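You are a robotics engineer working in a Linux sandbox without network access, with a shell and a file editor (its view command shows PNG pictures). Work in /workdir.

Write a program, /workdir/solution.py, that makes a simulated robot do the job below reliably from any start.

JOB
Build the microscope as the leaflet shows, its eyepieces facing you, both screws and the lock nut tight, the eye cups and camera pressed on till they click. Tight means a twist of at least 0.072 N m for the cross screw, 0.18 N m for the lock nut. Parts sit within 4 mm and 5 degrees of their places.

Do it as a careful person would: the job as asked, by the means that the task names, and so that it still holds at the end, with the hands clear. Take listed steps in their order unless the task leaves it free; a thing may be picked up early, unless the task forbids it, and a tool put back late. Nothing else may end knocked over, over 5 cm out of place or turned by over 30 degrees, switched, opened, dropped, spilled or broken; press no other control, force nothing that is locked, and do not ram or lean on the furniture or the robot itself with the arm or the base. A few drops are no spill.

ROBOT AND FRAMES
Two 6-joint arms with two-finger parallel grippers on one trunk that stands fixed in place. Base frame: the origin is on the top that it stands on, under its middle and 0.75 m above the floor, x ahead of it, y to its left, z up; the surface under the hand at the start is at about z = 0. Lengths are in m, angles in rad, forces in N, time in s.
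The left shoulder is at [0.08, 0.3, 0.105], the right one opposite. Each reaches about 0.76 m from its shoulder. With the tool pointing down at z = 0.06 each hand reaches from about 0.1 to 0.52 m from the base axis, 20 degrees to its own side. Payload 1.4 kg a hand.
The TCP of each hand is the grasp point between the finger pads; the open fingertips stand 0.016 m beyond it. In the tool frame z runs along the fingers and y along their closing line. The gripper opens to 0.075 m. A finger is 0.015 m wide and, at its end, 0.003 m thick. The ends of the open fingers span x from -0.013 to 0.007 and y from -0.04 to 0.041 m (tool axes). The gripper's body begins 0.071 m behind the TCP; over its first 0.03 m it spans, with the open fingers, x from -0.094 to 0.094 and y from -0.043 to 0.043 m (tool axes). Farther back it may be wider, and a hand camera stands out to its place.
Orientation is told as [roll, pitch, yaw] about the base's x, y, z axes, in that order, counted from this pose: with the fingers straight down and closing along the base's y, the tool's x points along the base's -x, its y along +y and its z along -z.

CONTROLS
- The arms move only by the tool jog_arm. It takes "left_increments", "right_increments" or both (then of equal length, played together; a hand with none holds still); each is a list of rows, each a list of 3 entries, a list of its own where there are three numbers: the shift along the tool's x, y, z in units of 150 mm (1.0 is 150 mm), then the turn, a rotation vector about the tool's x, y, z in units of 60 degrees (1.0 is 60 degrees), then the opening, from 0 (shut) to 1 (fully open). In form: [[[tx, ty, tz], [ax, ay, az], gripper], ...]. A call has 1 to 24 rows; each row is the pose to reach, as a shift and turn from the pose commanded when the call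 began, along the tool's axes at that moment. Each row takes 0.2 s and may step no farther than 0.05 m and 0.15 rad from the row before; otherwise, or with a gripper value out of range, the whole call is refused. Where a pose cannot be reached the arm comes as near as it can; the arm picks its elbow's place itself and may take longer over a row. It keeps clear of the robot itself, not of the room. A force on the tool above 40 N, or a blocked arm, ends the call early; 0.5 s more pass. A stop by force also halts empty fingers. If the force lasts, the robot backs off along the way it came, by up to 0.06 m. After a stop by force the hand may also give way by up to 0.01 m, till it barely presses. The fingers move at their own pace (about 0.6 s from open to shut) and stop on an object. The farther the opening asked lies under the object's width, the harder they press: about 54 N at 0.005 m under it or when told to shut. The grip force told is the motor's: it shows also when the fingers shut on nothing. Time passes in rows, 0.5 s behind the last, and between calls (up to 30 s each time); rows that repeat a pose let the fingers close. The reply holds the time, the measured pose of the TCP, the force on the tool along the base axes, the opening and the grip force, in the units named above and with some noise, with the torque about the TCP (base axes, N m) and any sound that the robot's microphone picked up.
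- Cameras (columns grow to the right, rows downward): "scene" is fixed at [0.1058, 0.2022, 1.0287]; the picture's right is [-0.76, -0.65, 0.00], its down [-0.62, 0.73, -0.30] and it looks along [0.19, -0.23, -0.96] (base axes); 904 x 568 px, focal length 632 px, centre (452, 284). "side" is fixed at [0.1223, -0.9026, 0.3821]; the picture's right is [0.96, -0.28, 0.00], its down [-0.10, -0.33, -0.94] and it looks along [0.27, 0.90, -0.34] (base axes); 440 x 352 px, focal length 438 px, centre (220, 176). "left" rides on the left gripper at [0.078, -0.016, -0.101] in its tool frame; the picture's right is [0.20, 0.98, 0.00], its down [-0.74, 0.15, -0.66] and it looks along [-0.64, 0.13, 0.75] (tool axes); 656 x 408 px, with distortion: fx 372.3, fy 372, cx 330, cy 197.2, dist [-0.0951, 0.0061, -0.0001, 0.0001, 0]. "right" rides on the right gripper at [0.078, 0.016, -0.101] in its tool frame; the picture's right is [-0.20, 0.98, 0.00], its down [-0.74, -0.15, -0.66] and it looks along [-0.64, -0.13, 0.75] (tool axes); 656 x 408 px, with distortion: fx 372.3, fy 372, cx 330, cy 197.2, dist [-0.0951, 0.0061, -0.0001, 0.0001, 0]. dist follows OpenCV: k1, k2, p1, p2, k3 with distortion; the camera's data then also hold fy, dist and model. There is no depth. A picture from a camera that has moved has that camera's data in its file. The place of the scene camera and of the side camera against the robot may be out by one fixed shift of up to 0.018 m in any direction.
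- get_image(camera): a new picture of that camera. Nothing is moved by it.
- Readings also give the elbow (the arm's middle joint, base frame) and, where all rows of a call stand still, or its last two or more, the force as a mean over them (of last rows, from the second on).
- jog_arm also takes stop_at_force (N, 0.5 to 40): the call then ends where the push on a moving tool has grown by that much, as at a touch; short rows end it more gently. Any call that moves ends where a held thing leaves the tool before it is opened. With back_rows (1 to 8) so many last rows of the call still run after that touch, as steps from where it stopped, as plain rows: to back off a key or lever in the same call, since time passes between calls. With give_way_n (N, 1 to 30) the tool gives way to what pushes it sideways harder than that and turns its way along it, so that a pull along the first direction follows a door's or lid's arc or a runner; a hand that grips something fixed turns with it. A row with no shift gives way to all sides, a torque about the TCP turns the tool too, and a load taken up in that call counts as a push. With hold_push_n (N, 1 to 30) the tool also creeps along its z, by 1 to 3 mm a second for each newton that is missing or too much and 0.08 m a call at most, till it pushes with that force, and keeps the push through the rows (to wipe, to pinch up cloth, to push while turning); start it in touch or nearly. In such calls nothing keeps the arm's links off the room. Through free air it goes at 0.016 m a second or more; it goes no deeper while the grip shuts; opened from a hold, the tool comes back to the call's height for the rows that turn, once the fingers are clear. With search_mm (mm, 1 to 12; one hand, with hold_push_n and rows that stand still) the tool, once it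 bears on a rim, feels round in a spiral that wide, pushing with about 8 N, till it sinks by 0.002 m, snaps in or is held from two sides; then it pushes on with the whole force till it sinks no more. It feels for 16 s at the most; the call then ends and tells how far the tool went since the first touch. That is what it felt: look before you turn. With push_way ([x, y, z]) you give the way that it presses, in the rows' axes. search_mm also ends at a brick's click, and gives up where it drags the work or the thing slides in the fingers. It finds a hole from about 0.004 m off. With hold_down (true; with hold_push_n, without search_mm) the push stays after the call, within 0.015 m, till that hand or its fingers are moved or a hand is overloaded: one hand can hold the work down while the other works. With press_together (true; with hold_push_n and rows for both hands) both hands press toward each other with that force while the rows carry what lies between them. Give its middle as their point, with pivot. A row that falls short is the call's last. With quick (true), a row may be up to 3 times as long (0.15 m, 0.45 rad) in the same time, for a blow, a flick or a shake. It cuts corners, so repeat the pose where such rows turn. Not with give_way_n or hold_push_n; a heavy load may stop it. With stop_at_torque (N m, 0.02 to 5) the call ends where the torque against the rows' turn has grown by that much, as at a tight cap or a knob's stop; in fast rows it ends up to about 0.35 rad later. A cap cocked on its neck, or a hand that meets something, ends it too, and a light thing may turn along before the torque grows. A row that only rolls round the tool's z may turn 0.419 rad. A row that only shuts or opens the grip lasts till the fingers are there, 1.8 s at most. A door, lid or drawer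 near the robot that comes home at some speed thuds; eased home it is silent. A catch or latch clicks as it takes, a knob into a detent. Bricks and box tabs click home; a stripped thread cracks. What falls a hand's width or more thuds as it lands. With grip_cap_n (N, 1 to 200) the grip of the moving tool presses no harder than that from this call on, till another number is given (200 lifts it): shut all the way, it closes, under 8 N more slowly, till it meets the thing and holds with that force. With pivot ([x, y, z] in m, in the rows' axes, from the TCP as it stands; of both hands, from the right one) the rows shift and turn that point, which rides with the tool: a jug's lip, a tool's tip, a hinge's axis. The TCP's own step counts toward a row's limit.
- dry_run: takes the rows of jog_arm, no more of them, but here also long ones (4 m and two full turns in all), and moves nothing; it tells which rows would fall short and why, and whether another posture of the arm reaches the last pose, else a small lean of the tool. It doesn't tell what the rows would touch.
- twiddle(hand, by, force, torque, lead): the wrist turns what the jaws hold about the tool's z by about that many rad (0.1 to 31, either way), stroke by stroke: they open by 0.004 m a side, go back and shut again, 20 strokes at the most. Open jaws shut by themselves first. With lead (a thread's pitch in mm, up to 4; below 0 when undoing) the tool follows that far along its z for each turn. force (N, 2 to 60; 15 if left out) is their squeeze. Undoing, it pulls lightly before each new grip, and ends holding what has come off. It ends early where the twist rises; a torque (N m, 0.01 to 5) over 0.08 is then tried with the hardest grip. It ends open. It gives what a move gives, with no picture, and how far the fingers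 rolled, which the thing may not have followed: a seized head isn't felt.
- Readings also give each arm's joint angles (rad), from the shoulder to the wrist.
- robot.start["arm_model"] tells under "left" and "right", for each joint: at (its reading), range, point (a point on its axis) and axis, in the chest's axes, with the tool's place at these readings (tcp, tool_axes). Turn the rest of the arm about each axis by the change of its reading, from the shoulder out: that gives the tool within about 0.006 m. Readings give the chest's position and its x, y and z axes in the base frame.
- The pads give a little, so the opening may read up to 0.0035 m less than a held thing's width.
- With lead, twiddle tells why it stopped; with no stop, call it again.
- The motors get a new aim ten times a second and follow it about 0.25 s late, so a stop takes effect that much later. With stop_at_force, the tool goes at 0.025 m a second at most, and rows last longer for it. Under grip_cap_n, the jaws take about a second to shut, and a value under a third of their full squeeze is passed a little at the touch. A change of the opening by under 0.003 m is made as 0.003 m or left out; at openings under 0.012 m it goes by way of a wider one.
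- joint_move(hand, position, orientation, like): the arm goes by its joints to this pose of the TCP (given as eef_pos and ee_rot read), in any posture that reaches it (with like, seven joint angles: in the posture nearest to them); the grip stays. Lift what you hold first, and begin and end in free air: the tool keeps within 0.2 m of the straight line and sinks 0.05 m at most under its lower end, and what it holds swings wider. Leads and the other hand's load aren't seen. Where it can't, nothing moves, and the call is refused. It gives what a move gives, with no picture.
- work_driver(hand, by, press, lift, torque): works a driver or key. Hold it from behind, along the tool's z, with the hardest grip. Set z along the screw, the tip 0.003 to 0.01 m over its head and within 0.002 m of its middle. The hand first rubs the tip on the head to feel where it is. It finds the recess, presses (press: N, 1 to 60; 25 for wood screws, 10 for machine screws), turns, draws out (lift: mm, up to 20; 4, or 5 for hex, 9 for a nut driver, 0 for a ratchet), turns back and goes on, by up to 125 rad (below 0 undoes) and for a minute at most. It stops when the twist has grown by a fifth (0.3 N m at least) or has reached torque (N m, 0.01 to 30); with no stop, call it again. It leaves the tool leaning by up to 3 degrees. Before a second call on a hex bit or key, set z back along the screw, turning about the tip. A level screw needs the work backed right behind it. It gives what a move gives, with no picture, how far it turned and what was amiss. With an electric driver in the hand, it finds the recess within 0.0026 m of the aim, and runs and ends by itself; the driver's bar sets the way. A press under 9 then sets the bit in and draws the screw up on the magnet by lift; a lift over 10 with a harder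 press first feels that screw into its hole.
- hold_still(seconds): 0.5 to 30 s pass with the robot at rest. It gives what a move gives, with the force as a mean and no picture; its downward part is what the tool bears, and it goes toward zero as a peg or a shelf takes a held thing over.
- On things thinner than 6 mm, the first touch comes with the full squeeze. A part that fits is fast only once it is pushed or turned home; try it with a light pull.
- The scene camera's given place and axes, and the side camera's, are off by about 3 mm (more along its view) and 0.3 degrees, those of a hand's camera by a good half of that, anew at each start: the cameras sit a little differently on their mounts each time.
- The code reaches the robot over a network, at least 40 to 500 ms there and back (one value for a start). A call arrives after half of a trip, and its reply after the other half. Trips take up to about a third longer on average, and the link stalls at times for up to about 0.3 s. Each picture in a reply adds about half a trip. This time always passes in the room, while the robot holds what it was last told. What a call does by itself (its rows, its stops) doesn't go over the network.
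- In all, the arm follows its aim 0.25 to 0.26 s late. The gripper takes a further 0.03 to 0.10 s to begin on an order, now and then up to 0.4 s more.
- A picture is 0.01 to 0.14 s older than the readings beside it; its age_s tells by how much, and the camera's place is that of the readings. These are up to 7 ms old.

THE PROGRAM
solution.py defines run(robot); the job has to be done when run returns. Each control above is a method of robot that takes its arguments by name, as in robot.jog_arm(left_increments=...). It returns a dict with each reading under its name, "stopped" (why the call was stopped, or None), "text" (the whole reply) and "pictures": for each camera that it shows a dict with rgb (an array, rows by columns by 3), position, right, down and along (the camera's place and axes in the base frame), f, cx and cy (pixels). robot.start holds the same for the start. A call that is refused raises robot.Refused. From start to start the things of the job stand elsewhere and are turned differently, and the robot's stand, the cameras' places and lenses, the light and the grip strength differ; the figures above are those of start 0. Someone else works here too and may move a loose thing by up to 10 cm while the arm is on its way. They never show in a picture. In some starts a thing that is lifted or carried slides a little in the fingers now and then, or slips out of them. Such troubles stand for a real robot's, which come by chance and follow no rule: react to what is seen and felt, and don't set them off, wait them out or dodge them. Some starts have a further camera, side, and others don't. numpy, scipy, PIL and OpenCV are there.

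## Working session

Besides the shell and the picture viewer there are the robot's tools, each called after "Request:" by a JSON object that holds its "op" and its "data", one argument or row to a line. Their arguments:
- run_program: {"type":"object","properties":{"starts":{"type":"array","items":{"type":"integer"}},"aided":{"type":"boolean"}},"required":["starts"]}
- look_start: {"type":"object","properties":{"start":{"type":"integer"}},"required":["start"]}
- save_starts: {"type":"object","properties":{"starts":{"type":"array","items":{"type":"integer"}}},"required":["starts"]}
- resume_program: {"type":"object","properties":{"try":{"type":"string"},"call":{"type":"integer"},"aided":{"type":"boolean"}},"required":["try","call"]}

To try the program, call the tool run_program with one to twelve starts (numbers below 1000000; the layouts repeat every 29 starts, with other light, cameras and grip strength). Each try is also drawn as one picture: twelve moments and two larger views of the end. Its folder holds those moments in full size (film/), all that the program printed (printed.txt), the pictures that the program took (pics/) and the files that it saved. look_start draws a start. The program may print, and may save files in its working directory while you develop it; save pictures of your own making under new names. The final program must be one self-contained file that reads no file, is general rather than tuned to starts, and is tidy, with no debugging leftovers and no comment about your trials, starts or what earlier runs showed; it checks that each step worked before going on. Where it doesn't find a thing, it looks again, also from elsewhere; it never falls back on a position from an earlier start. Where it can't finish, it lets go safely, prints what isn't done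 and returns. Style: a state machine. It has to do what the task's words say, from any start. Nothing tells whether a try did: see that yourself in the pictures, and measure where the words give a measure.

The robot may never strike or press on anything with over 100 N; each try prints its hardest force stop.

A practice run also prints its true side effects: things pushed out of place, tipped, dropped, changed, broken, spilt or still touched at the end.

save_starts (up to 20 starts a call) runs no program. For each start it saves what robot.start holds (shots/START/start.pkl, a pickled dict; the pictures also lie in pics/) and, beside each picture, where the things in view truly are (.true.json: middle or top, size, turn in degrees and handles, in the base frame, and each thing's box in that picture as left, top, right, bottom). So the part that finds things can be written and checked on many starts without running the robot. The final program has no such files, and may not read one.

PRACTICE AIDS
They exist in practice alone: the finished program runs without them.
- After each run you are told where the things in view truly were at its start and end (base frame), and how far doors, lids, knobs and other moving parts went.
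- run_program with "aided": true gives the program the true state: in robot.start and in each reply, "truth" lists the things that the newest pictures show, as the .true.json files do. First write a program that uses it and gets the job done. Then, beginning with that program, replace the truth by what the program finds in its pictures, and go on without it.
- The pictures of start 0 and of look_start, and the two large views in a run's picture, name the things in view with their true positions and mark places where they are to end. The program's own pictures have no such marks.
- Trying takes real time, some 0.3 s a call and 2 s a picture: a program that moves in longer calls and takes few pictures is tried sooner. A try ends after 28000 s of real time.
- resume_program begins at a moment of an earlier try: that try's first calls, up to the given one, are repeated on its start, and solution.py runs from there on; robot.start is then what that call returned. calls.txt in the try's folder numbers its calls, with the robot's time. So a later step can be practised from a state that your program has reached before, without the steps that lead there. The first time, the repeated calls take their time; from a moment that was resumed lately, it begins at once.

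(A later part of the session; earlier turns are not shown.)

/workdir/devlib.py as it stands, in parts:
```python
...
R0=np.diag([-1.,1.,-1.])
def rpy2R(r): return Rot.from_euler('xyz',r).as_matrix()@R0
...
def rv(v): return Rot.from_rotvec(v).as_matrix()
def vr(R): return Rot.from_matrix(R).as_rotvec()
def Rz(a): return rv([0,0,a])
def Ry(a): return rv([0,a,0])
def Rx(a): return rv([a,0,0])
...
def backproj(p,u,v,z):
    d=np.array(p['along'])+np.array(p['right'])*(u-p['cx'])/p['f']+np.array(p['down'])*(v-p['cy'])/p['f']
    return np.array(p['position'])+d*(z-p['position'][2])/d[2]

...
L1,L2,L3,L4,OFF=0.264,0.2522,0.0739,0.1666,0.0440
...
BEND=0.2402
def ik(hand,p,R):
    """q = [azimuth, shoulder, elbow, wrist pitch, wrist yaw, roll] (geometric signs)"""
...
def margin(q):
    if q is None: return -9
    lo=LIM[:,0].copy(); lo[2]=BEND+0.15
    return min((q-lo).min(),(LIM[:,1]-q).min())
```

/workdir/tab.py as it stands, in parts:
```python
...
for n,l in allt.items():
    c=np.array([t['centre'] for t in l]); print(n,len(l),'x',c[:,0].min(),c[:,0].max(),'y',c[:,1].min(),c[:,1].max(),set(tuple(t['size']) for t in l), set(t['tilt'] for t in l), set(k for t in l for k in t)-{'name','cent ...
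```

View /workdir/runs/004_start0/film.png

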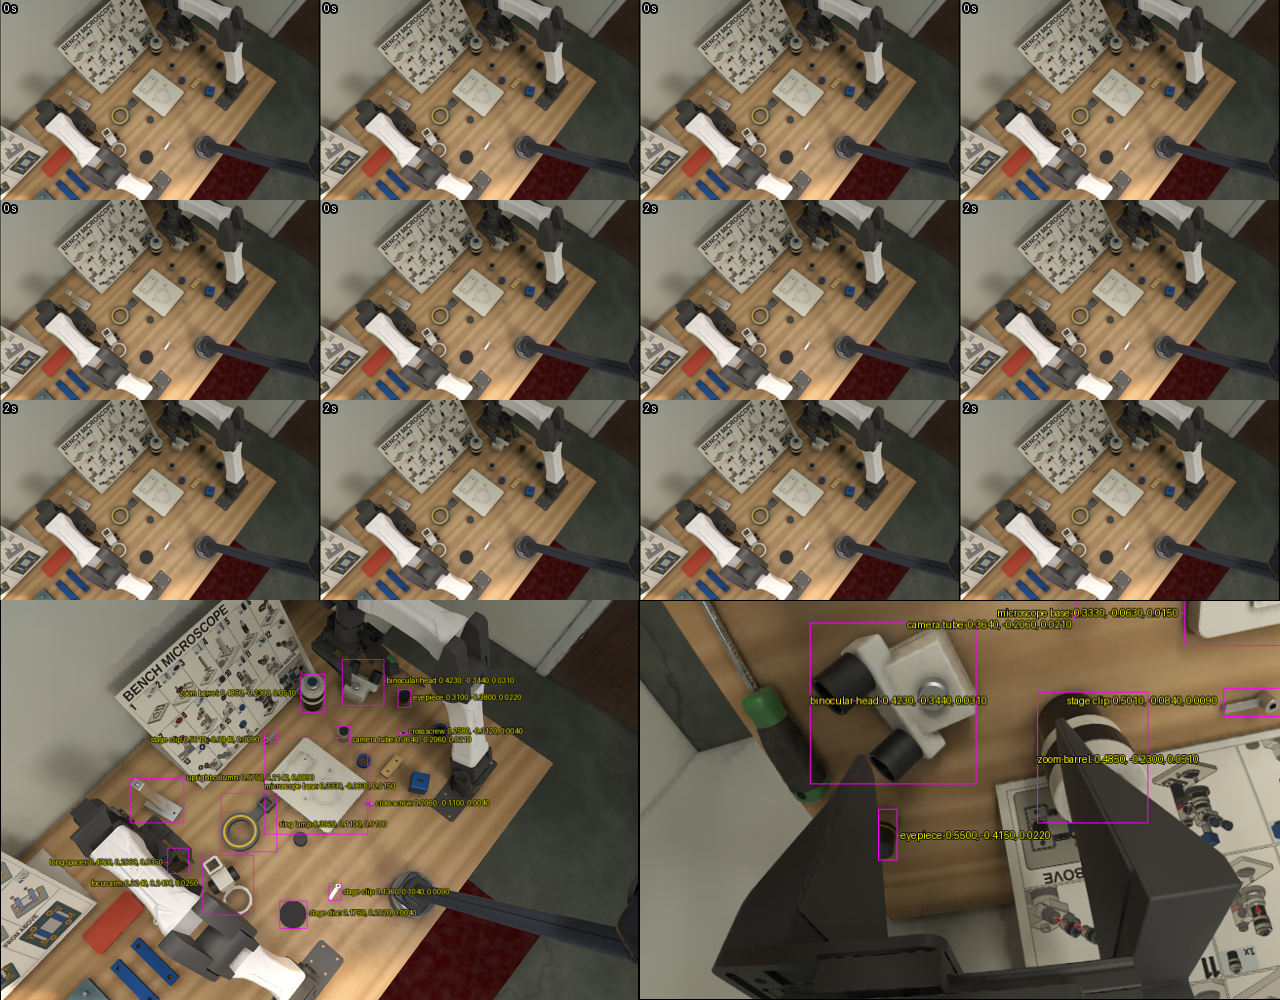

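```bash
cd /workdir; cat >> devlib.py <<'E'

def fk(hand,q):
    y0=0.3 if hand=='left' else -0.3
    e=q[2]-BEND; pitch=q[1]+q[2]+q[3]
    r=0.02+L1*np.sin(q[1])+L2*np.sin(q[1]+e)+L3*np.sin(pitch)
    h=0.105+L1*np.cos(q[1])+L2*np.cos(q[1]+e)+L3*np.cos(pitch)
    R=Rz(q[0])@Ry(pitch)@Rx(-q[4])@Rz(q[5])
    W=np.array([0.06+r*np.cos(q[0]),y0+r*np.sin(q[0]),h])
    return W+L4*R[:,2]+OFF*R[:,0],R
def toolR(az,tilt,roll=0.0):
    return Rz(np.radians(az))@Ry(-np.radians(tilt))@R0@Rz(np.radians(roll))
CAMR={'left':np.array([[0.202,-0.7385,-0.6433],[0.9793,0.1512,0.1338],[-0.0015,-0.657,0.7539]]),
      'right':np.array([[-0.202,-0.7385,-0.6433],[0.9793,-0.1512,-0.1338],[0.0015,-0.657,0.7539]])}
CAMP={'left':np.array([0.078,-0.016,-0.101]),'right':np.array([0.078,0.016,-0.101])}
class Arm:
    def __init__(s,robot,hand):
        s.robot,s.hand=robot,hand; s.rep=robot.start
        s.p,s.R=s.meas(); s.g=min(1,s.rep[hand+'_gripper_width']/0.075)
    def meas(s): return np.array(s.rep[s.hand+'_eef_pos']),rpy2R(s.rep[s.hand+'_ee_rot'])
    def force(s): return np.array(s.rep[s.hand+'_wrist_force'])
    def width(s): return s.rep[s.hand+'_gripper_width']
    def rows(s,poses,**kw):
        rows=[[(s.R.T@(p-s.p)/0.15).tolist(),(vr(s.R.T@R)/np.radians(60)).tolist(),float(g)] for p,R,g in poses]
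        s.rep=s.robot.jog_arm(**{s.hand+'_increments':rows},**kw)
        s.p,s.R,s.g=poses[-1]
        extra=[l for l in s.rep['text'].split('\n') if not l.startswith(('time_s','left_','right_','chest')) and 'joints allow' not in l]
        if s.rep['stopped'] or extra: print('  !',s.hand,s.rep['stopped'],extra)
        return s.rep
    def line(s,p,R=None,g=None,step=0.04,rstep=0.13,hold=0,**kw):
        p=np.array(p,float); R=s.R if R is None else R; g=s.g if g is None else g
        w=vr(s.R.T@R); n=max(1,int(np.ceil(max(np.linalg.norm(p-s.p)/step,np.linalg.norm(w)/rstep))))
        P=[(s.p+(p-s.p)*k/n,s.R@rv(w*k/n),g) for k in range(1,n+1)]; P+=[P[-1]]*hold
        for i in range(0,len(P),24):
            s.rows(P[i:i+24],**kw)
            if s.rep['stopped']: break
        return s.rep
    def joint(s,p,R,g=None,hold=0):
        g=s.g if g is None else g
        q0=ik(s.hand,s.p,s.R); q1=ik(s.hand,p,R)
        assert margin(q1)>0,(p,q1)
        n=1
        while True:
            P=[fk(s.hand,q0+(q1-q0)*k/n) for k in range(n+1)]
            if all(np.linalg.norm(a[0]-b[0])<0.045 and np.linalg.norm(vr(a[1].T@b[1]))<0.14 for a,b in zip(P,P[1:])): break
            n+=1
        P=[(a,b,g) for a,b in P[1:]]; P+=[P[-1]]*hold
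        for i in range(0,len(P),16):
            s.rows(P[i:i+16])
            if s.rep['stopped']: break
    def grip(s,g,n=1,**kw): return s.rows([(s.p,s.R,g)]*n,**kw)
    def pic(s,cam=None): return s.robot.get_image(camera=cam or s.hand)['pictures'][cam or s.hand]
    def aim(s,target,dist,R,uv=(0,-0.2)):
        d=np.array([uv[0],uv[1],1.]); d/=np.linalg.norm(d)
        return np.array(target)-R@(CAMP[s.hand]+CAMR[s.hand]@d*dist)
E
cat > solution.py <<'E'
import sys; sys.path.insert(0,'/workdir')
from devlib import *
def run(robot):
    a=Arm(robot,'right')
    a.joint([0.36,-0.3,0.2],toolR(0,25))
    BL=np.array([0.546,0.118,0]); BR=np.array([0.511,-0.275,0]); up=np.array([0.154,-0.012,0.26])
    for v in (0.72,0.45,0.18):
        for u in (np.linspace(0.9,0.1,5) if v!=0.45 else np.linspace(0.1,0.9,5)):
            t=BL+(BR-BL)*u+up*v
            R=toolR(5+25*(1-u),30 if v>0.2 else 15)
            p=a.aim(t,0.175 if v>0.2 else 0.2,R,(0,-0.22))
            print(np.round(p,3),margin(ik('right',p,R)))
            a.joint(p,R,hold=1); a.pic()
            print(np.round(a.meas()[0]-a.p,4))
E
python3 - <<'E'
from devlib import *
class A(Arm):
    def __init__(s): s.hand='right'
a=A()
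BL=np.array([0.546,0.118,0]); BR=np.array([0.511,-0.275,0]); up=np.array([0.154,-0.012,0.26])
for v in (0.72,0.45,0.18):
        for u in (np.linspace(0.9,0.1,5) if v!=0.45 else np.linspace(0.1,0.9,5)):
            t=BL+(BR-BL)*u+up*v
            R=toolR(5+25*(1-u),30 if v>0.2 else 15)
            p=a.aim(t,0.175 if v>0.2 else 0.2,R,(0,-0.22))
            print(np.round(p,3),margin(ik('right',p,R)))
E
```

```text
[ 0.596 -0.247  0.231] -9
[ 0.603 -0.171  0.231] -9
[ 0.611 -0.095  0.231] -9
[ 0.618 -0.019  0.231] -9
[0.626 0.057 0.231] -9
[0.585 0.061 0.16 ] -9
[ 0.577 -0.016  0.16 ] -9
[ 0.569 -0.092  0.16 ] -9
[ 0.561 -0.168  0.16 ] 0.267393007984396
[ 0.554 -0.244  0.16 ] 0.44551860473023397
[ 0.507 -0.239  0.115] 0.28217716423016515
[ 0.515 -0.163  0.115] 0.16725478159076101
[ 0.522 -0.088  0.115] -9
[ 0.53  -0.012  0.115] -9
[0.538 0.064 0.115] -9
```

```bash
cd /workdir; python3 - <<'E'
from devlib import *
s=pickle.load(open('shots/5/start.pkl','rb'))
p=s['pictures']['scene']
print(backproj(p,363,384,0),backproj(p,291,179,0),backproj(p,241,409,0.26),backproj(p,161,164,0.26))
E
cat > solution.py <<'E'
import sys; sys.path.insert(0,'/workdir')
from devlib import *
def run(robot):
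    a=Arm(robot,'right')
    a.joint([0.2,-0.5,0.25],toolR(-55,25))
    a.joint([0.4,-0.4,0.25],toolR(-10,35))
    BL=np.array([0.566,-0.178,0]); BR=np.array([0.546,-0.59,0]); up=np.array([0.154,-0.008,0.26])
    for v in (0.76,0.48,0.2):
        for u in (np.linspace(0.88,0.12,5) if v!=0.48 else np.linspace(0.12,0.88,5)):
            t=BL+(BR-BL)*u+up*v
            for tilt in range(15,70,5):
                R=toolR(np.degrees(np.arctan2(t[1]+0.3,t[0]-0.06))*0.6,tilt)
                p=a.aim(t,0.18 if v>0.2 else 0.21,R,(0,-0.22))
                if margin(ik('right',p,R))>0.1: break
            else: continue
            print(tilt,np.round(p,3),margin(ik('right',p,R)))
            a.joint(p,R,hold=1); a.pic()
            print(np.round(a.meas()[0]-a.p,4))
E
```

```text
[ 0.54466066 -0.17041907  0.        ] [ 0.53436879 -0.62382668  0.        ] [ 0.69363551 -0.17315953  0.26      ] [ 0.69400515 -0.59438446  0.26      ]
```

```bash
cd /workdir; sed -i 's/BL=np.array(\[0.566,-0.178,0\]); BR=np.array(\[0.546,-0.59,0\])/BL=np.array([0.545,-0.17,0]); BR=np.array([0.535,-0.61,0])/' solution.py
```

```text
(no output)
```

Request:
{"op": "run_program", "data": {
  "starts": [5]
}}

```text
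start 5: the program ran to its end; ended at 34 s after 32 calls; force stops 0; side effects: none; picture: runs/005_start5/film.png
truly, at the start (base frame, m): microscope base middle [0.399, -0.387, 0.015], turned -99.0 degrees; stage disc middle [0.128, -0.097, 0.004], turned 169.0 degrees; stage clip middle [0.144, -0.347, 0.009], turned -34.0 degrees; stage clip middle [0.134, -0.258, 0.009], turned 33.0 degrees; upright column middle [0.485, -0.096, 0.089], turned -107.0 degrees; long spacer middle [0.598, 0.021, 0.035], turned -110.0 degrees; ring lamp middle [0.392, -0.19, 0.01], turned 180.0 degrees; short spacer middle [0.567, -0.116, 0.01], turned -110.0 degrees; focus arm middle [0.297, -0.099, 0.025], turned 178.0 degrees; zoom barrel middle [0.238, -0.331, 0.051], turned -64.0 degrees; binocular head middle [0.536, -0.677, 0.031], turned -113.0 degrees; eyepiece middle [0.25, -0.254, 0.022], turned -78.0 degrees; eyepiece middle [0.293, -0.549, 0.022], turned 89.0 degrees; camera tube middle [0.248, -0.604, 0.021], turned 75.0 degrees; cross screw middle [0.482, -0.579, 0.004], turned 90.0 degrees; cross screw middle [0.29, -0.509, 0.004], turned 4.0 degrees
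truly, at the end (base frame, m): microscope base middle [0.399, -0.387, 0.015], turned -99.0 degrees; stage disc middle [0.128, -0.097, 0.004], turned 169.0 degrees; stage clip middle [0.144, -0.347, 0.009], turned -34.0 degrees; stage clip middle [0.134, -0.258, 0.009], turned 33.0 degrees; upright column middle [0.485, -0.096, 0.089], turned -107.0 degrees; long spacer middle [0.598, 0.021, 0.035], turned -110.0 degrees; ring lamp middle [0.392, -0.19, 0.01], turned 180.0 degrees; short spacer middle [0.567, -0.116, 0.01], turned -110.0 degrees; focus arm middle [0.297, -0.099, 0.025], turned 178.0 degrees; zoom barrel middle [0.238, -0.331, 0.051], turned -64.0 degrees; binocular head middle [0.536, -0.677, 0.031], turned -113.0 degrees; eyepiece middle [0.25, -0.254, 0.022], turned -78.0 degrees; eyepiece middle [0.293, -0.549, 0.022], turned 89.0 degrees; camera tube middle [0.248, -0.604, 0.021], turned 75.0 degrees; cross screw middle [0.482, -0.579, 0.004], turned 90.0 degrees; lock nut middle [0.195, -0.424, 0.009], turned -81.0 degrees
55 [ 0.605 -0.549  0.225] 0.27033665227335346
[-0.0008 -0.002  -0.0024]
50 [ 0.608 -0.47   0.229] 0.22428357064564552
[-0.0017  0.0009 -0.001 ]
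50 [ 0.61  -0.39   0.229] 0.45148423134794735
[-0.0007 -0.0005  0.0004]
50 [ 0.611 -0.31   0.229] 0.5099550182753221
[ 0.0004 -0.0001 -0.0008]
50 [ 0.613 -0.231  0.229] 0.44815535642143256
[-0.0007 -0.0008 -0.0036]
35 [ 0.58  -0.228  0.168] 0.4449162355346822
[-0.0029  0.0001 -0.001 ]
35 [ 0.578 -0.308  0.168] 0.516004707320206
[-0.0011 -0.0017 -0.0032]
35 [ 0.576 -0.388  0.168] 0.45365979302595516
[ 0.0003 -0.0003  0.0011]
35 [ 0.575 -0.469  0.168] 0.19841021911794265
[0.0005 0.0026 0.0028]
40 [ 0.57  -0.548  0.164] 0.20590086020559617
[-0.0006  0.0009 -0.0004]
25 [ 0.517 -0.539  0.119] 0.3210032733825059
[0.0022 0.0011 0.0024]
20 [ 0.523 -0.461  0.123] 0.2502313932505478
[ 0.0019 -0.0004 -0.0003]
20 [ 0.524 -0.382  0.123] 0.34676567357778687
[-0.0008  0.0015 -0.0016]
15 [ 0.531 -0.303  0.127] 0.11040349719090004
[ 0.0001  0.0025 -0.0004]
20 [ 0.527 -0.224  0.123] 0.33959761761438
[ 0.0002  0.0029 -0.0015]
```

```bash
cd /workdir; ls runs/005_start5/pics | grep png | tr '\n' ' '; python3 - <<'E'
import cv2, numpy as np, glob
fs=sorted(glob.glob('runs/005_start5/pics/*_right.png'))[1:]
ims=[cv2.rotate(cv2.imread(f),cv2.ROTATE_180) for f in fs]
def sheet(idx,name):
    l=[cv2.resize(ims[i][130:,60:600],None,fx=1.8,fy=1.8,interpolation=cv2.INTER_CUBIC) for i in idx]
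    while len(l)%2: l.append(l[0]*0)
    cv2.imwrite(name,np.vstack([np.hstack(l[i:i+2]) for i in range(0,len(l),2)]))
sheet([4,3,2,1,0],'v/l1.png'); sheet([5,6,7,8,9],'v/l2.png'); sheet([14,13,12,11,10],'v/l3.png')
E
```

```text
000_left.png 000_right.png 000_scene.png 000_side.png 005_right.png 007_right.png 009_right.png 012_right.png 014_right.png 016_right.png 019_right.png 021_right.png 023_right.png 026_right.png 028_right.png 030_right.png 033_right.png 035_right.png 037_right.png 
```

View /workdir/v/l1.png

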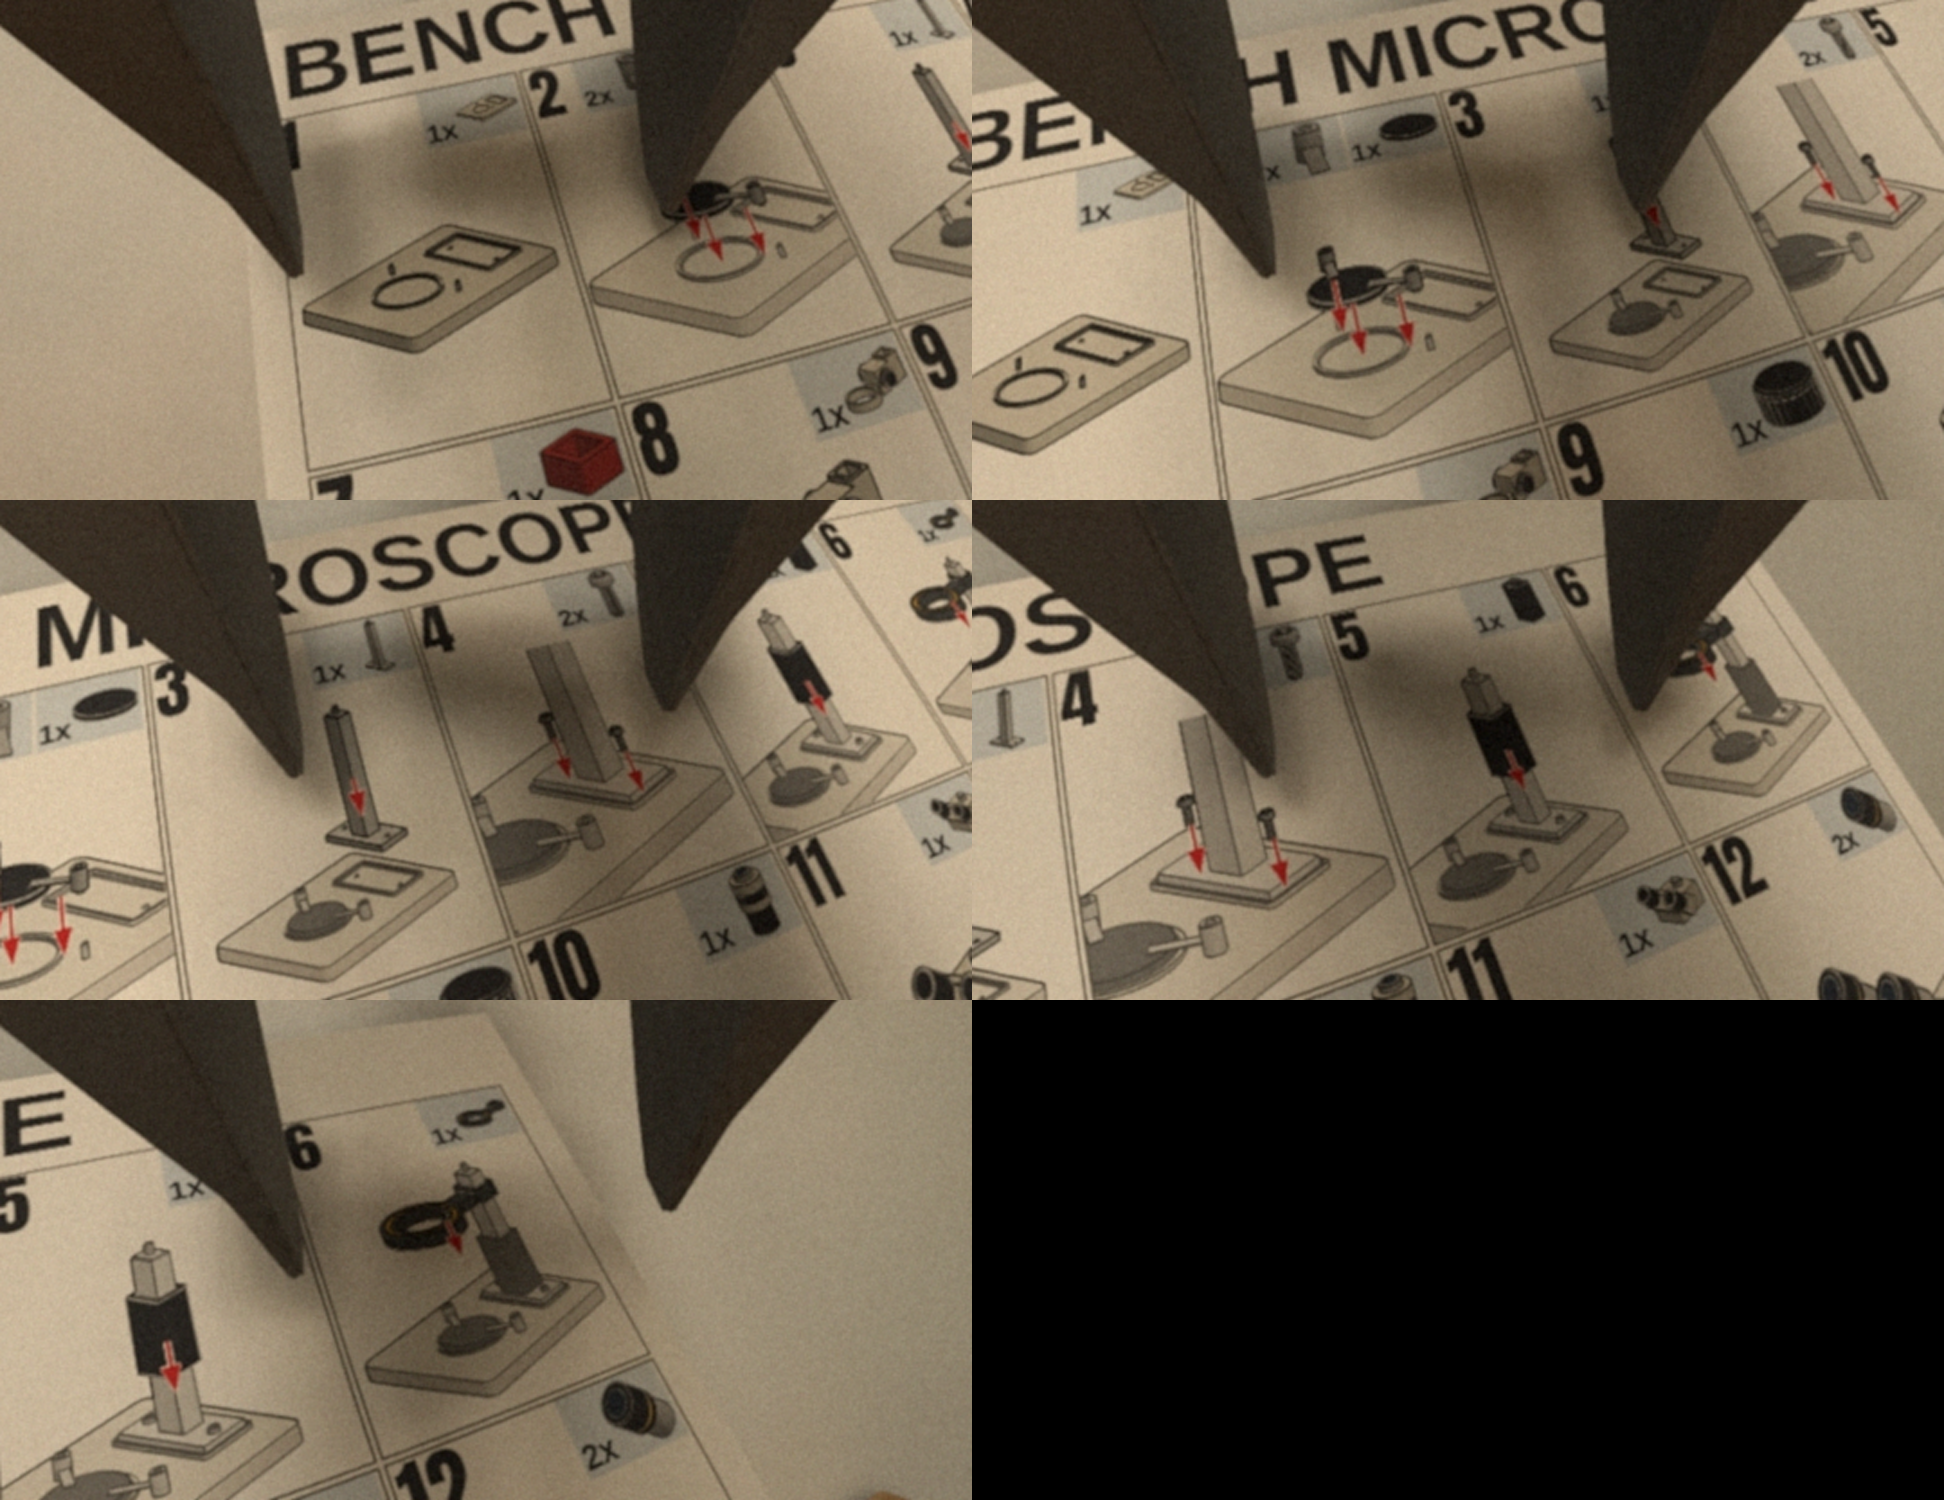

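View /workdir/v/l2.png

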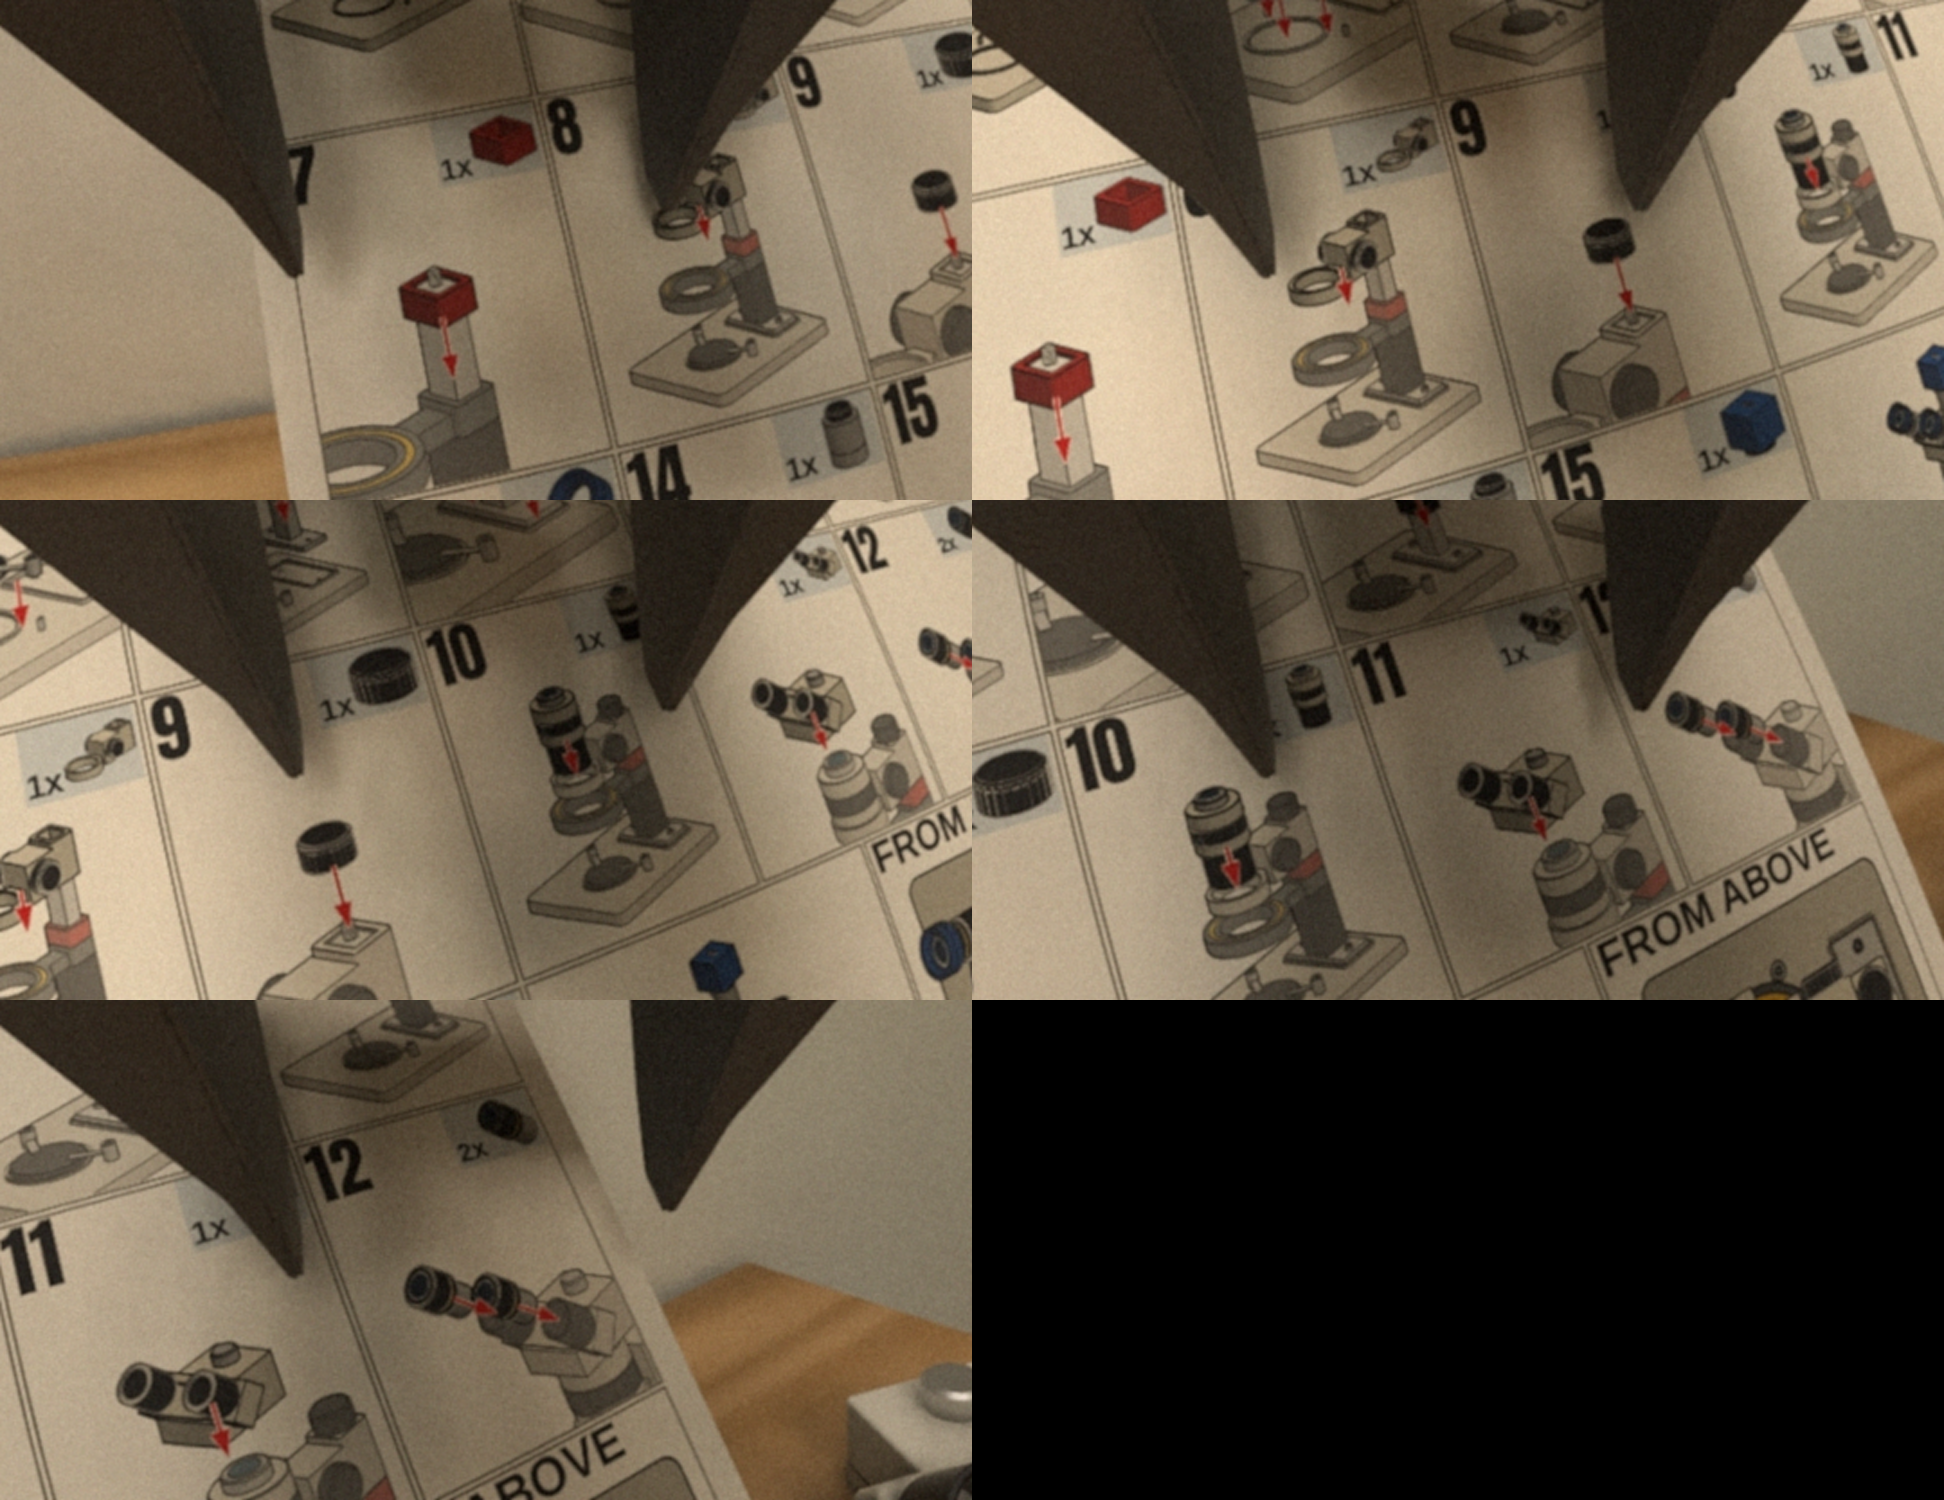

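View /workdir/v/l3.png

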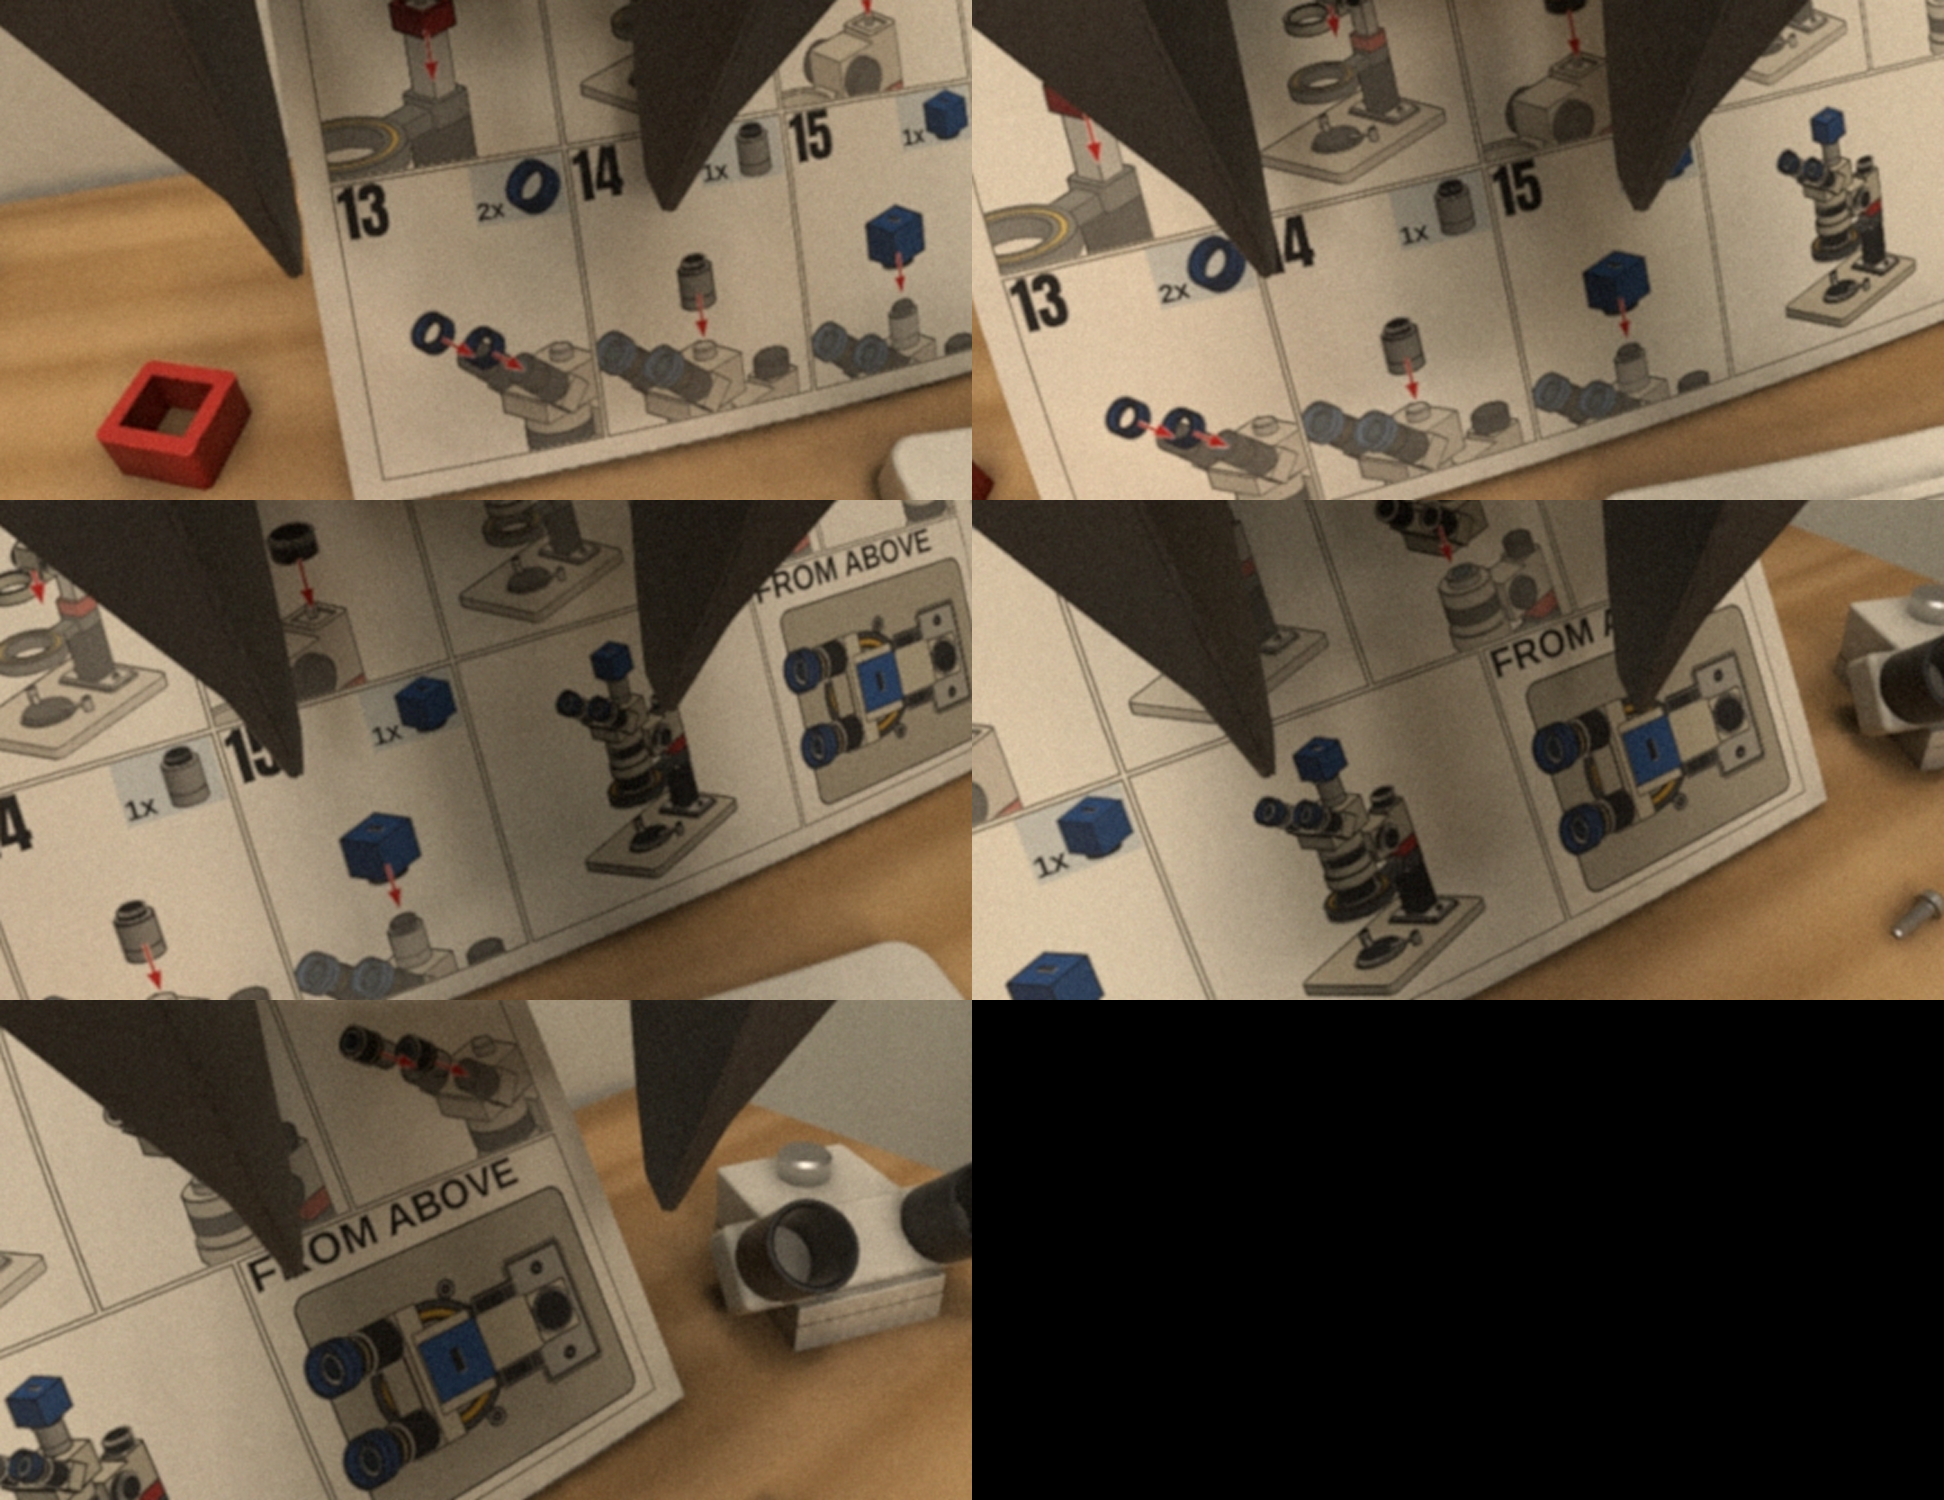

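```bash
cd /workdir
python3 - <<'E'
from devlib import *
s=pickle.load(open('shots/0/start.pkl','rb'))
p=s['pictures']['scene']
for n,uv,z in (('disc',(414,446),.007),('nut',(425,339),.017),('cup',(514,227),.016),('cup',(623,185),.016),('cam',(593,255),.04),('block',(555,236),.015),('drvtip',(600,123),0.005),('drvgreen',(552,88),.02)):
    print(n,np.round(backproj(p,*uv,z),3))
E
```

```text
disc [0.184 0.202 0.007]
nut [0.281 0.064 0.017]
cup [ 0.293 -0.185  0.016]
cup [ 0.197 -0.371  0.016]
cam [ 0.158 -0.221  0.04 ]
block [ 0.229 -0.218  0.015]
drvtip [ 0.303 -0.452  0.005]
drvgreen [ 0.412 -0.445  0.02 ]
```

```bash
cd /workdir; cat >> devlib.py <<'E'
def savepic(name,p,arm=None):
    d=dict(p); 
    if arm is not None: d['rep']={k:v for k,v in arm.rep.items() if k not in('pictures','text','arm_model')}; d['hand']=arm.hand; d['cmd']=(arm.p,arm.R)
    os.makedirs('d',exist_ok=True); pickle.dump(d,open(f'd/{name}.pkl','wb'))
E
cat > solution.py <<'E'
import sys; sys.path.insert(0,'/workdir')
from devlib import *
def run(robot):
    A={h:Arm(robot,h) for h in ('left','right')}
    T={t['name']+str(i):t for i,t in enumerate(robot.start['truth'] if isinstance(robot.start['truth'],list) else robot.start['truth']['things'])}
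    parts={n.replace(' ','_'):t['centre'] for n,t in T.items()}
    parts.update(nut=[.272,.064,.008],cupa=[.284,-.185,.008],cam=[.149,-.221,.02],block=[.22,-.218,.01],driver=[.39,-.447,.01])
    tall=[(t['centre'][0],t['centre'][1],t['foot_top_z'][1],max(t['size'][:2])/2) for t in T.values()]+[(.149,-.221,.045,.03)]
    def clear(p,R):
        pts=[p+R@np.array(v) for v in ([0,.04,.016],[0,-.04,.016],[.09,0,-.1],[-.09,0,-.075],[-.04,.04,-.04],[-.04,-.04,-.04],[0,0,-.07])]
        for q in pts:
            if q[2]<0.04: return False
            if -.31<q[1]<.15 and q[0]>.5+.59*q[2]: return False
            for x,y,h,r in tall:
                if np.hypot(q[0]-x,q[1]-y)<r+0.035 and q[2]<h+0.02: return False
        return True
    for h,a in A.items(): a.joint(a.p+[-0.06,0,0.12],toolR(0,30))
    for n,c in sorted(parts.items(),key=lambda kv:kv[1][1]):
        a=A['left' if c[1]>0.03 else 'right']; y0=0.3 if a.hand=='left' else -0.3
        az0=np.degrees(np.arctan2(c[1]-y0,c[0]-0.06))
        for k,(daz,tilt) in enumerate(((-70,0),(0,0),(70,0),(0,25))):
            ok=False
            for d in np.arange(0.14+(0.1 if 'base' in n else 0.04 if ('lamp' in n or 'arm' in n or 'driver' in n or 'barrel' in n) else 0.08 if 'column' in n else 0),0.4,0.01):
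                for dt in (0,8,16):
                    R=Rz(np.radians(az0))@Ry(-np.radians(tilt+dt))@Rz(np.radians(daz))@R0
                    p=a.aim(c,d,R,(0,-0.27 if d<0.2 else -0.15))
                    if margin(ik(a.hand,p,R))>0.05 and clear(p,R): ok=True; break
                if ok: break
            if not ok: print('no view',n,k); continue
            def high(p,R):
                q=ik(a.hand,p,R); return fk(a.hand,np.array([q[0],min(q[1],0.1),1.6,0.9,0,q[5]*.5]))
            a.joint(*high(a.p,a.R)); a.joint(*high(p,R)); a.joint(p,R,hold=1); savepic(f'{n}_{k}',a.pic(),a)
        a.joint(*high(a.p,a.R))
        if a.hand=='right' and 'base' in n: a.joint([0.3,-0.35,0.25],toolR(0,30))
    L,Rr=A['left'],A['right']
    R=toolR(-75,50); L.joint([0.2,0.1,0.3],R)
    for k,(az,tilt,roll,g) in enumerate(((35,20,55,1),(35,20,-35,1),(35,20,-100,1),(35,20,-35,0),(35,20,55,0),(35,20,10,0.4))):
        Rr.joint([0.3,-0.15,0.23],toolR(az,tilt,roll),g=g,hold=3); savepic(f'grip_{k}',L.pic(),Rr); savepic(f'gripown_{k}',Rr.pic(),Rr)
E
```

```text
(no output)
```

Request:
{"op": "run_program", "data": {
  "starts": [0],
  "aided": true
}}

```text
start 0: the program crashed; ended at 190 s after 117 calls; force stops 0; side effects: none; picture: runs/006_start0/film.png
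truly, at the start (base frame, m): microscope base middle [0.333, -0.063, 0.015], turned -89.0 degrees; stage disc middle [0.175, 0.202, 0.004], turned 153.0 degrees; stage clip middle [0.501, -0.084, 0.009], turned -89.0 degrees; stage clip middle [0.136, 0.104, 0.009], turned 96.0 degrees; upright column middle [0.575, 0.214, 0.089], turned 10.0 degrees; long spacer middle [0.452, 0.286, 0.035], turned -13.0 degrees; ring lamp middle [0.392, 0.11, 0.01], turned 180.0 degrees; short spacer middle [0.544, 0.324, 0.01], turned -137.0 degrees; focus arm middle [0.324, 0.249, 0.025], turned -104.0 degrees; zoom barrel middle [0.485, -0.23, 0.051], turned -99.0 degrees; binocular head middle [0.423, -0.344, 0.031], turned 11.0 degrees; eyepiece middle [0.55, -0.415, 0.022], turned -94.0 degrees; eyepiece middle [0.31, -0.38, 0.022], turned 139.0 degrees; camera tube middle [0.364, -0.206, 0.021], turned -98.0 degrees; cross screw middle [0.206, -0.11, 0.004], turned 32.0 degrees; cross screw middle [0.258, -0.312, 0.004], turned -133.0 degrees
truly, at the end (base frame, m): microscope base middle [0.333, -0.063, 0.015], turned -89.0 degrees; stage disc middle [0.175, 0.202, 0.004], turned 153.0 degrees; stage clip middle [0.501, -0.084, 0.009], turned -89.0 degrees; stage clip middle [0.136, 0.104, 0.009], turned 96.0 degrees; upright column middle [0.575, 0.214, 0.089], turned 10.0 degrees; long spacer middle [0.452, 0.286, 0.035], turned -13.0 degrees; ring lamp middle [0.392, 0.11, 0.01], turned 180.0 degrees; short spacer middle [0.544, 0.324, 0.01], turned -137.0 degrees; focus arm middle [0.324, 0.249, 0.025], turned -104.0 degrees; zoom barrel middle [0.485, -0.23, 0.051], turned -99.0 degrees; binocular head middle [0.423, -0.344, 0.031], turned 11.0 degrees; eyepiece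 middle [0.55, -0.415, 0.022], turned -94.0 degrees; eyepiece middle [0.31, -0.38, 0.022], turned 139.0 degrees; camera tube middle [0.364, -0.206, 0.021], turned -98.0 degrees; cross screw middle [0.206, -0.11, 0.004], turned 32.0 degrees; cross screw middle [0.258, -0.312, 0.004], turned -133.0 degrees
  ! right None ["right hand out of reach, approached as far as the arm can: row 9 (row 9: the arm would meet the robot's body; short by 0.041 m and 0.105 rad)"]
Traceback (most recent call last):
  File "solution.py", line 32, in run
    a.joint(*high(a.p,a.R)); a.joint(*high(p,R)); a.joint(p,R,hold=1); savepic(f'{n}_{k}',a.pic(),a)
                             ~~~~~~~^^^^^^^^^^^^
  File "/workdir/devlib.py", line 94, in joint
    assert margin(q1)>0,(p,q1)
           ^^^^^^^^^^^^
AssertionError: (array([ 0.1360015 , -0.22941641,  0.46387224]), array([-2.39676799e+00, -3.85873816e-01,  1.68570397e+00,  3.55631264e+00,
       -2.13759652e-16, -3.13303686e+00]))
```

```bash
cd /workdir; ls runs/006_start0/d | tr '\n' ' '; sed -i 's/min(q\[1\],0.1)/np.clip(q[1],-0.2,0.1)/' solution.py; sed -i "s/    for n,c in sorted(parts.items(),key=lambda kv:kv\[1\]\[1\]):/    for n,c in sorted(parts.items(),key=lambda kv:kv[1][1]):\n        if os.path.exists(f'\/workdir\/runs\/006_start0\/d\/{n}_3.pkl'): continue/" solution.py
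```

```text
binocular_head10_0.pkl binocular_head10_1.pkl binocular_head10_2.pkl binocular_head10_3.pkl cam_0.pkl cam_1.pkl cam_2.pkl cross_screw15_0.pkl cross_screw15_1.pkl cross_screw15_2.pkl cross_screw15_3.pkl driver_0.pkl driver_1.pkl driver_2.pkl driver_3.pkl eyepiece11_0.pkl eyepiece11_1.pkl eyepiece11_2.pkl eyepiece11_3.pkl eyepiece12_0.pkl eyepiece12_1.pkl eyepiece12_2.pkl eyepiece12_3.pkl zoom_barrel9_0.pkl zoom_barrel9_1.pkl zoom_barrel9_2.pkl zoom_barrel9_3.pkl 
```

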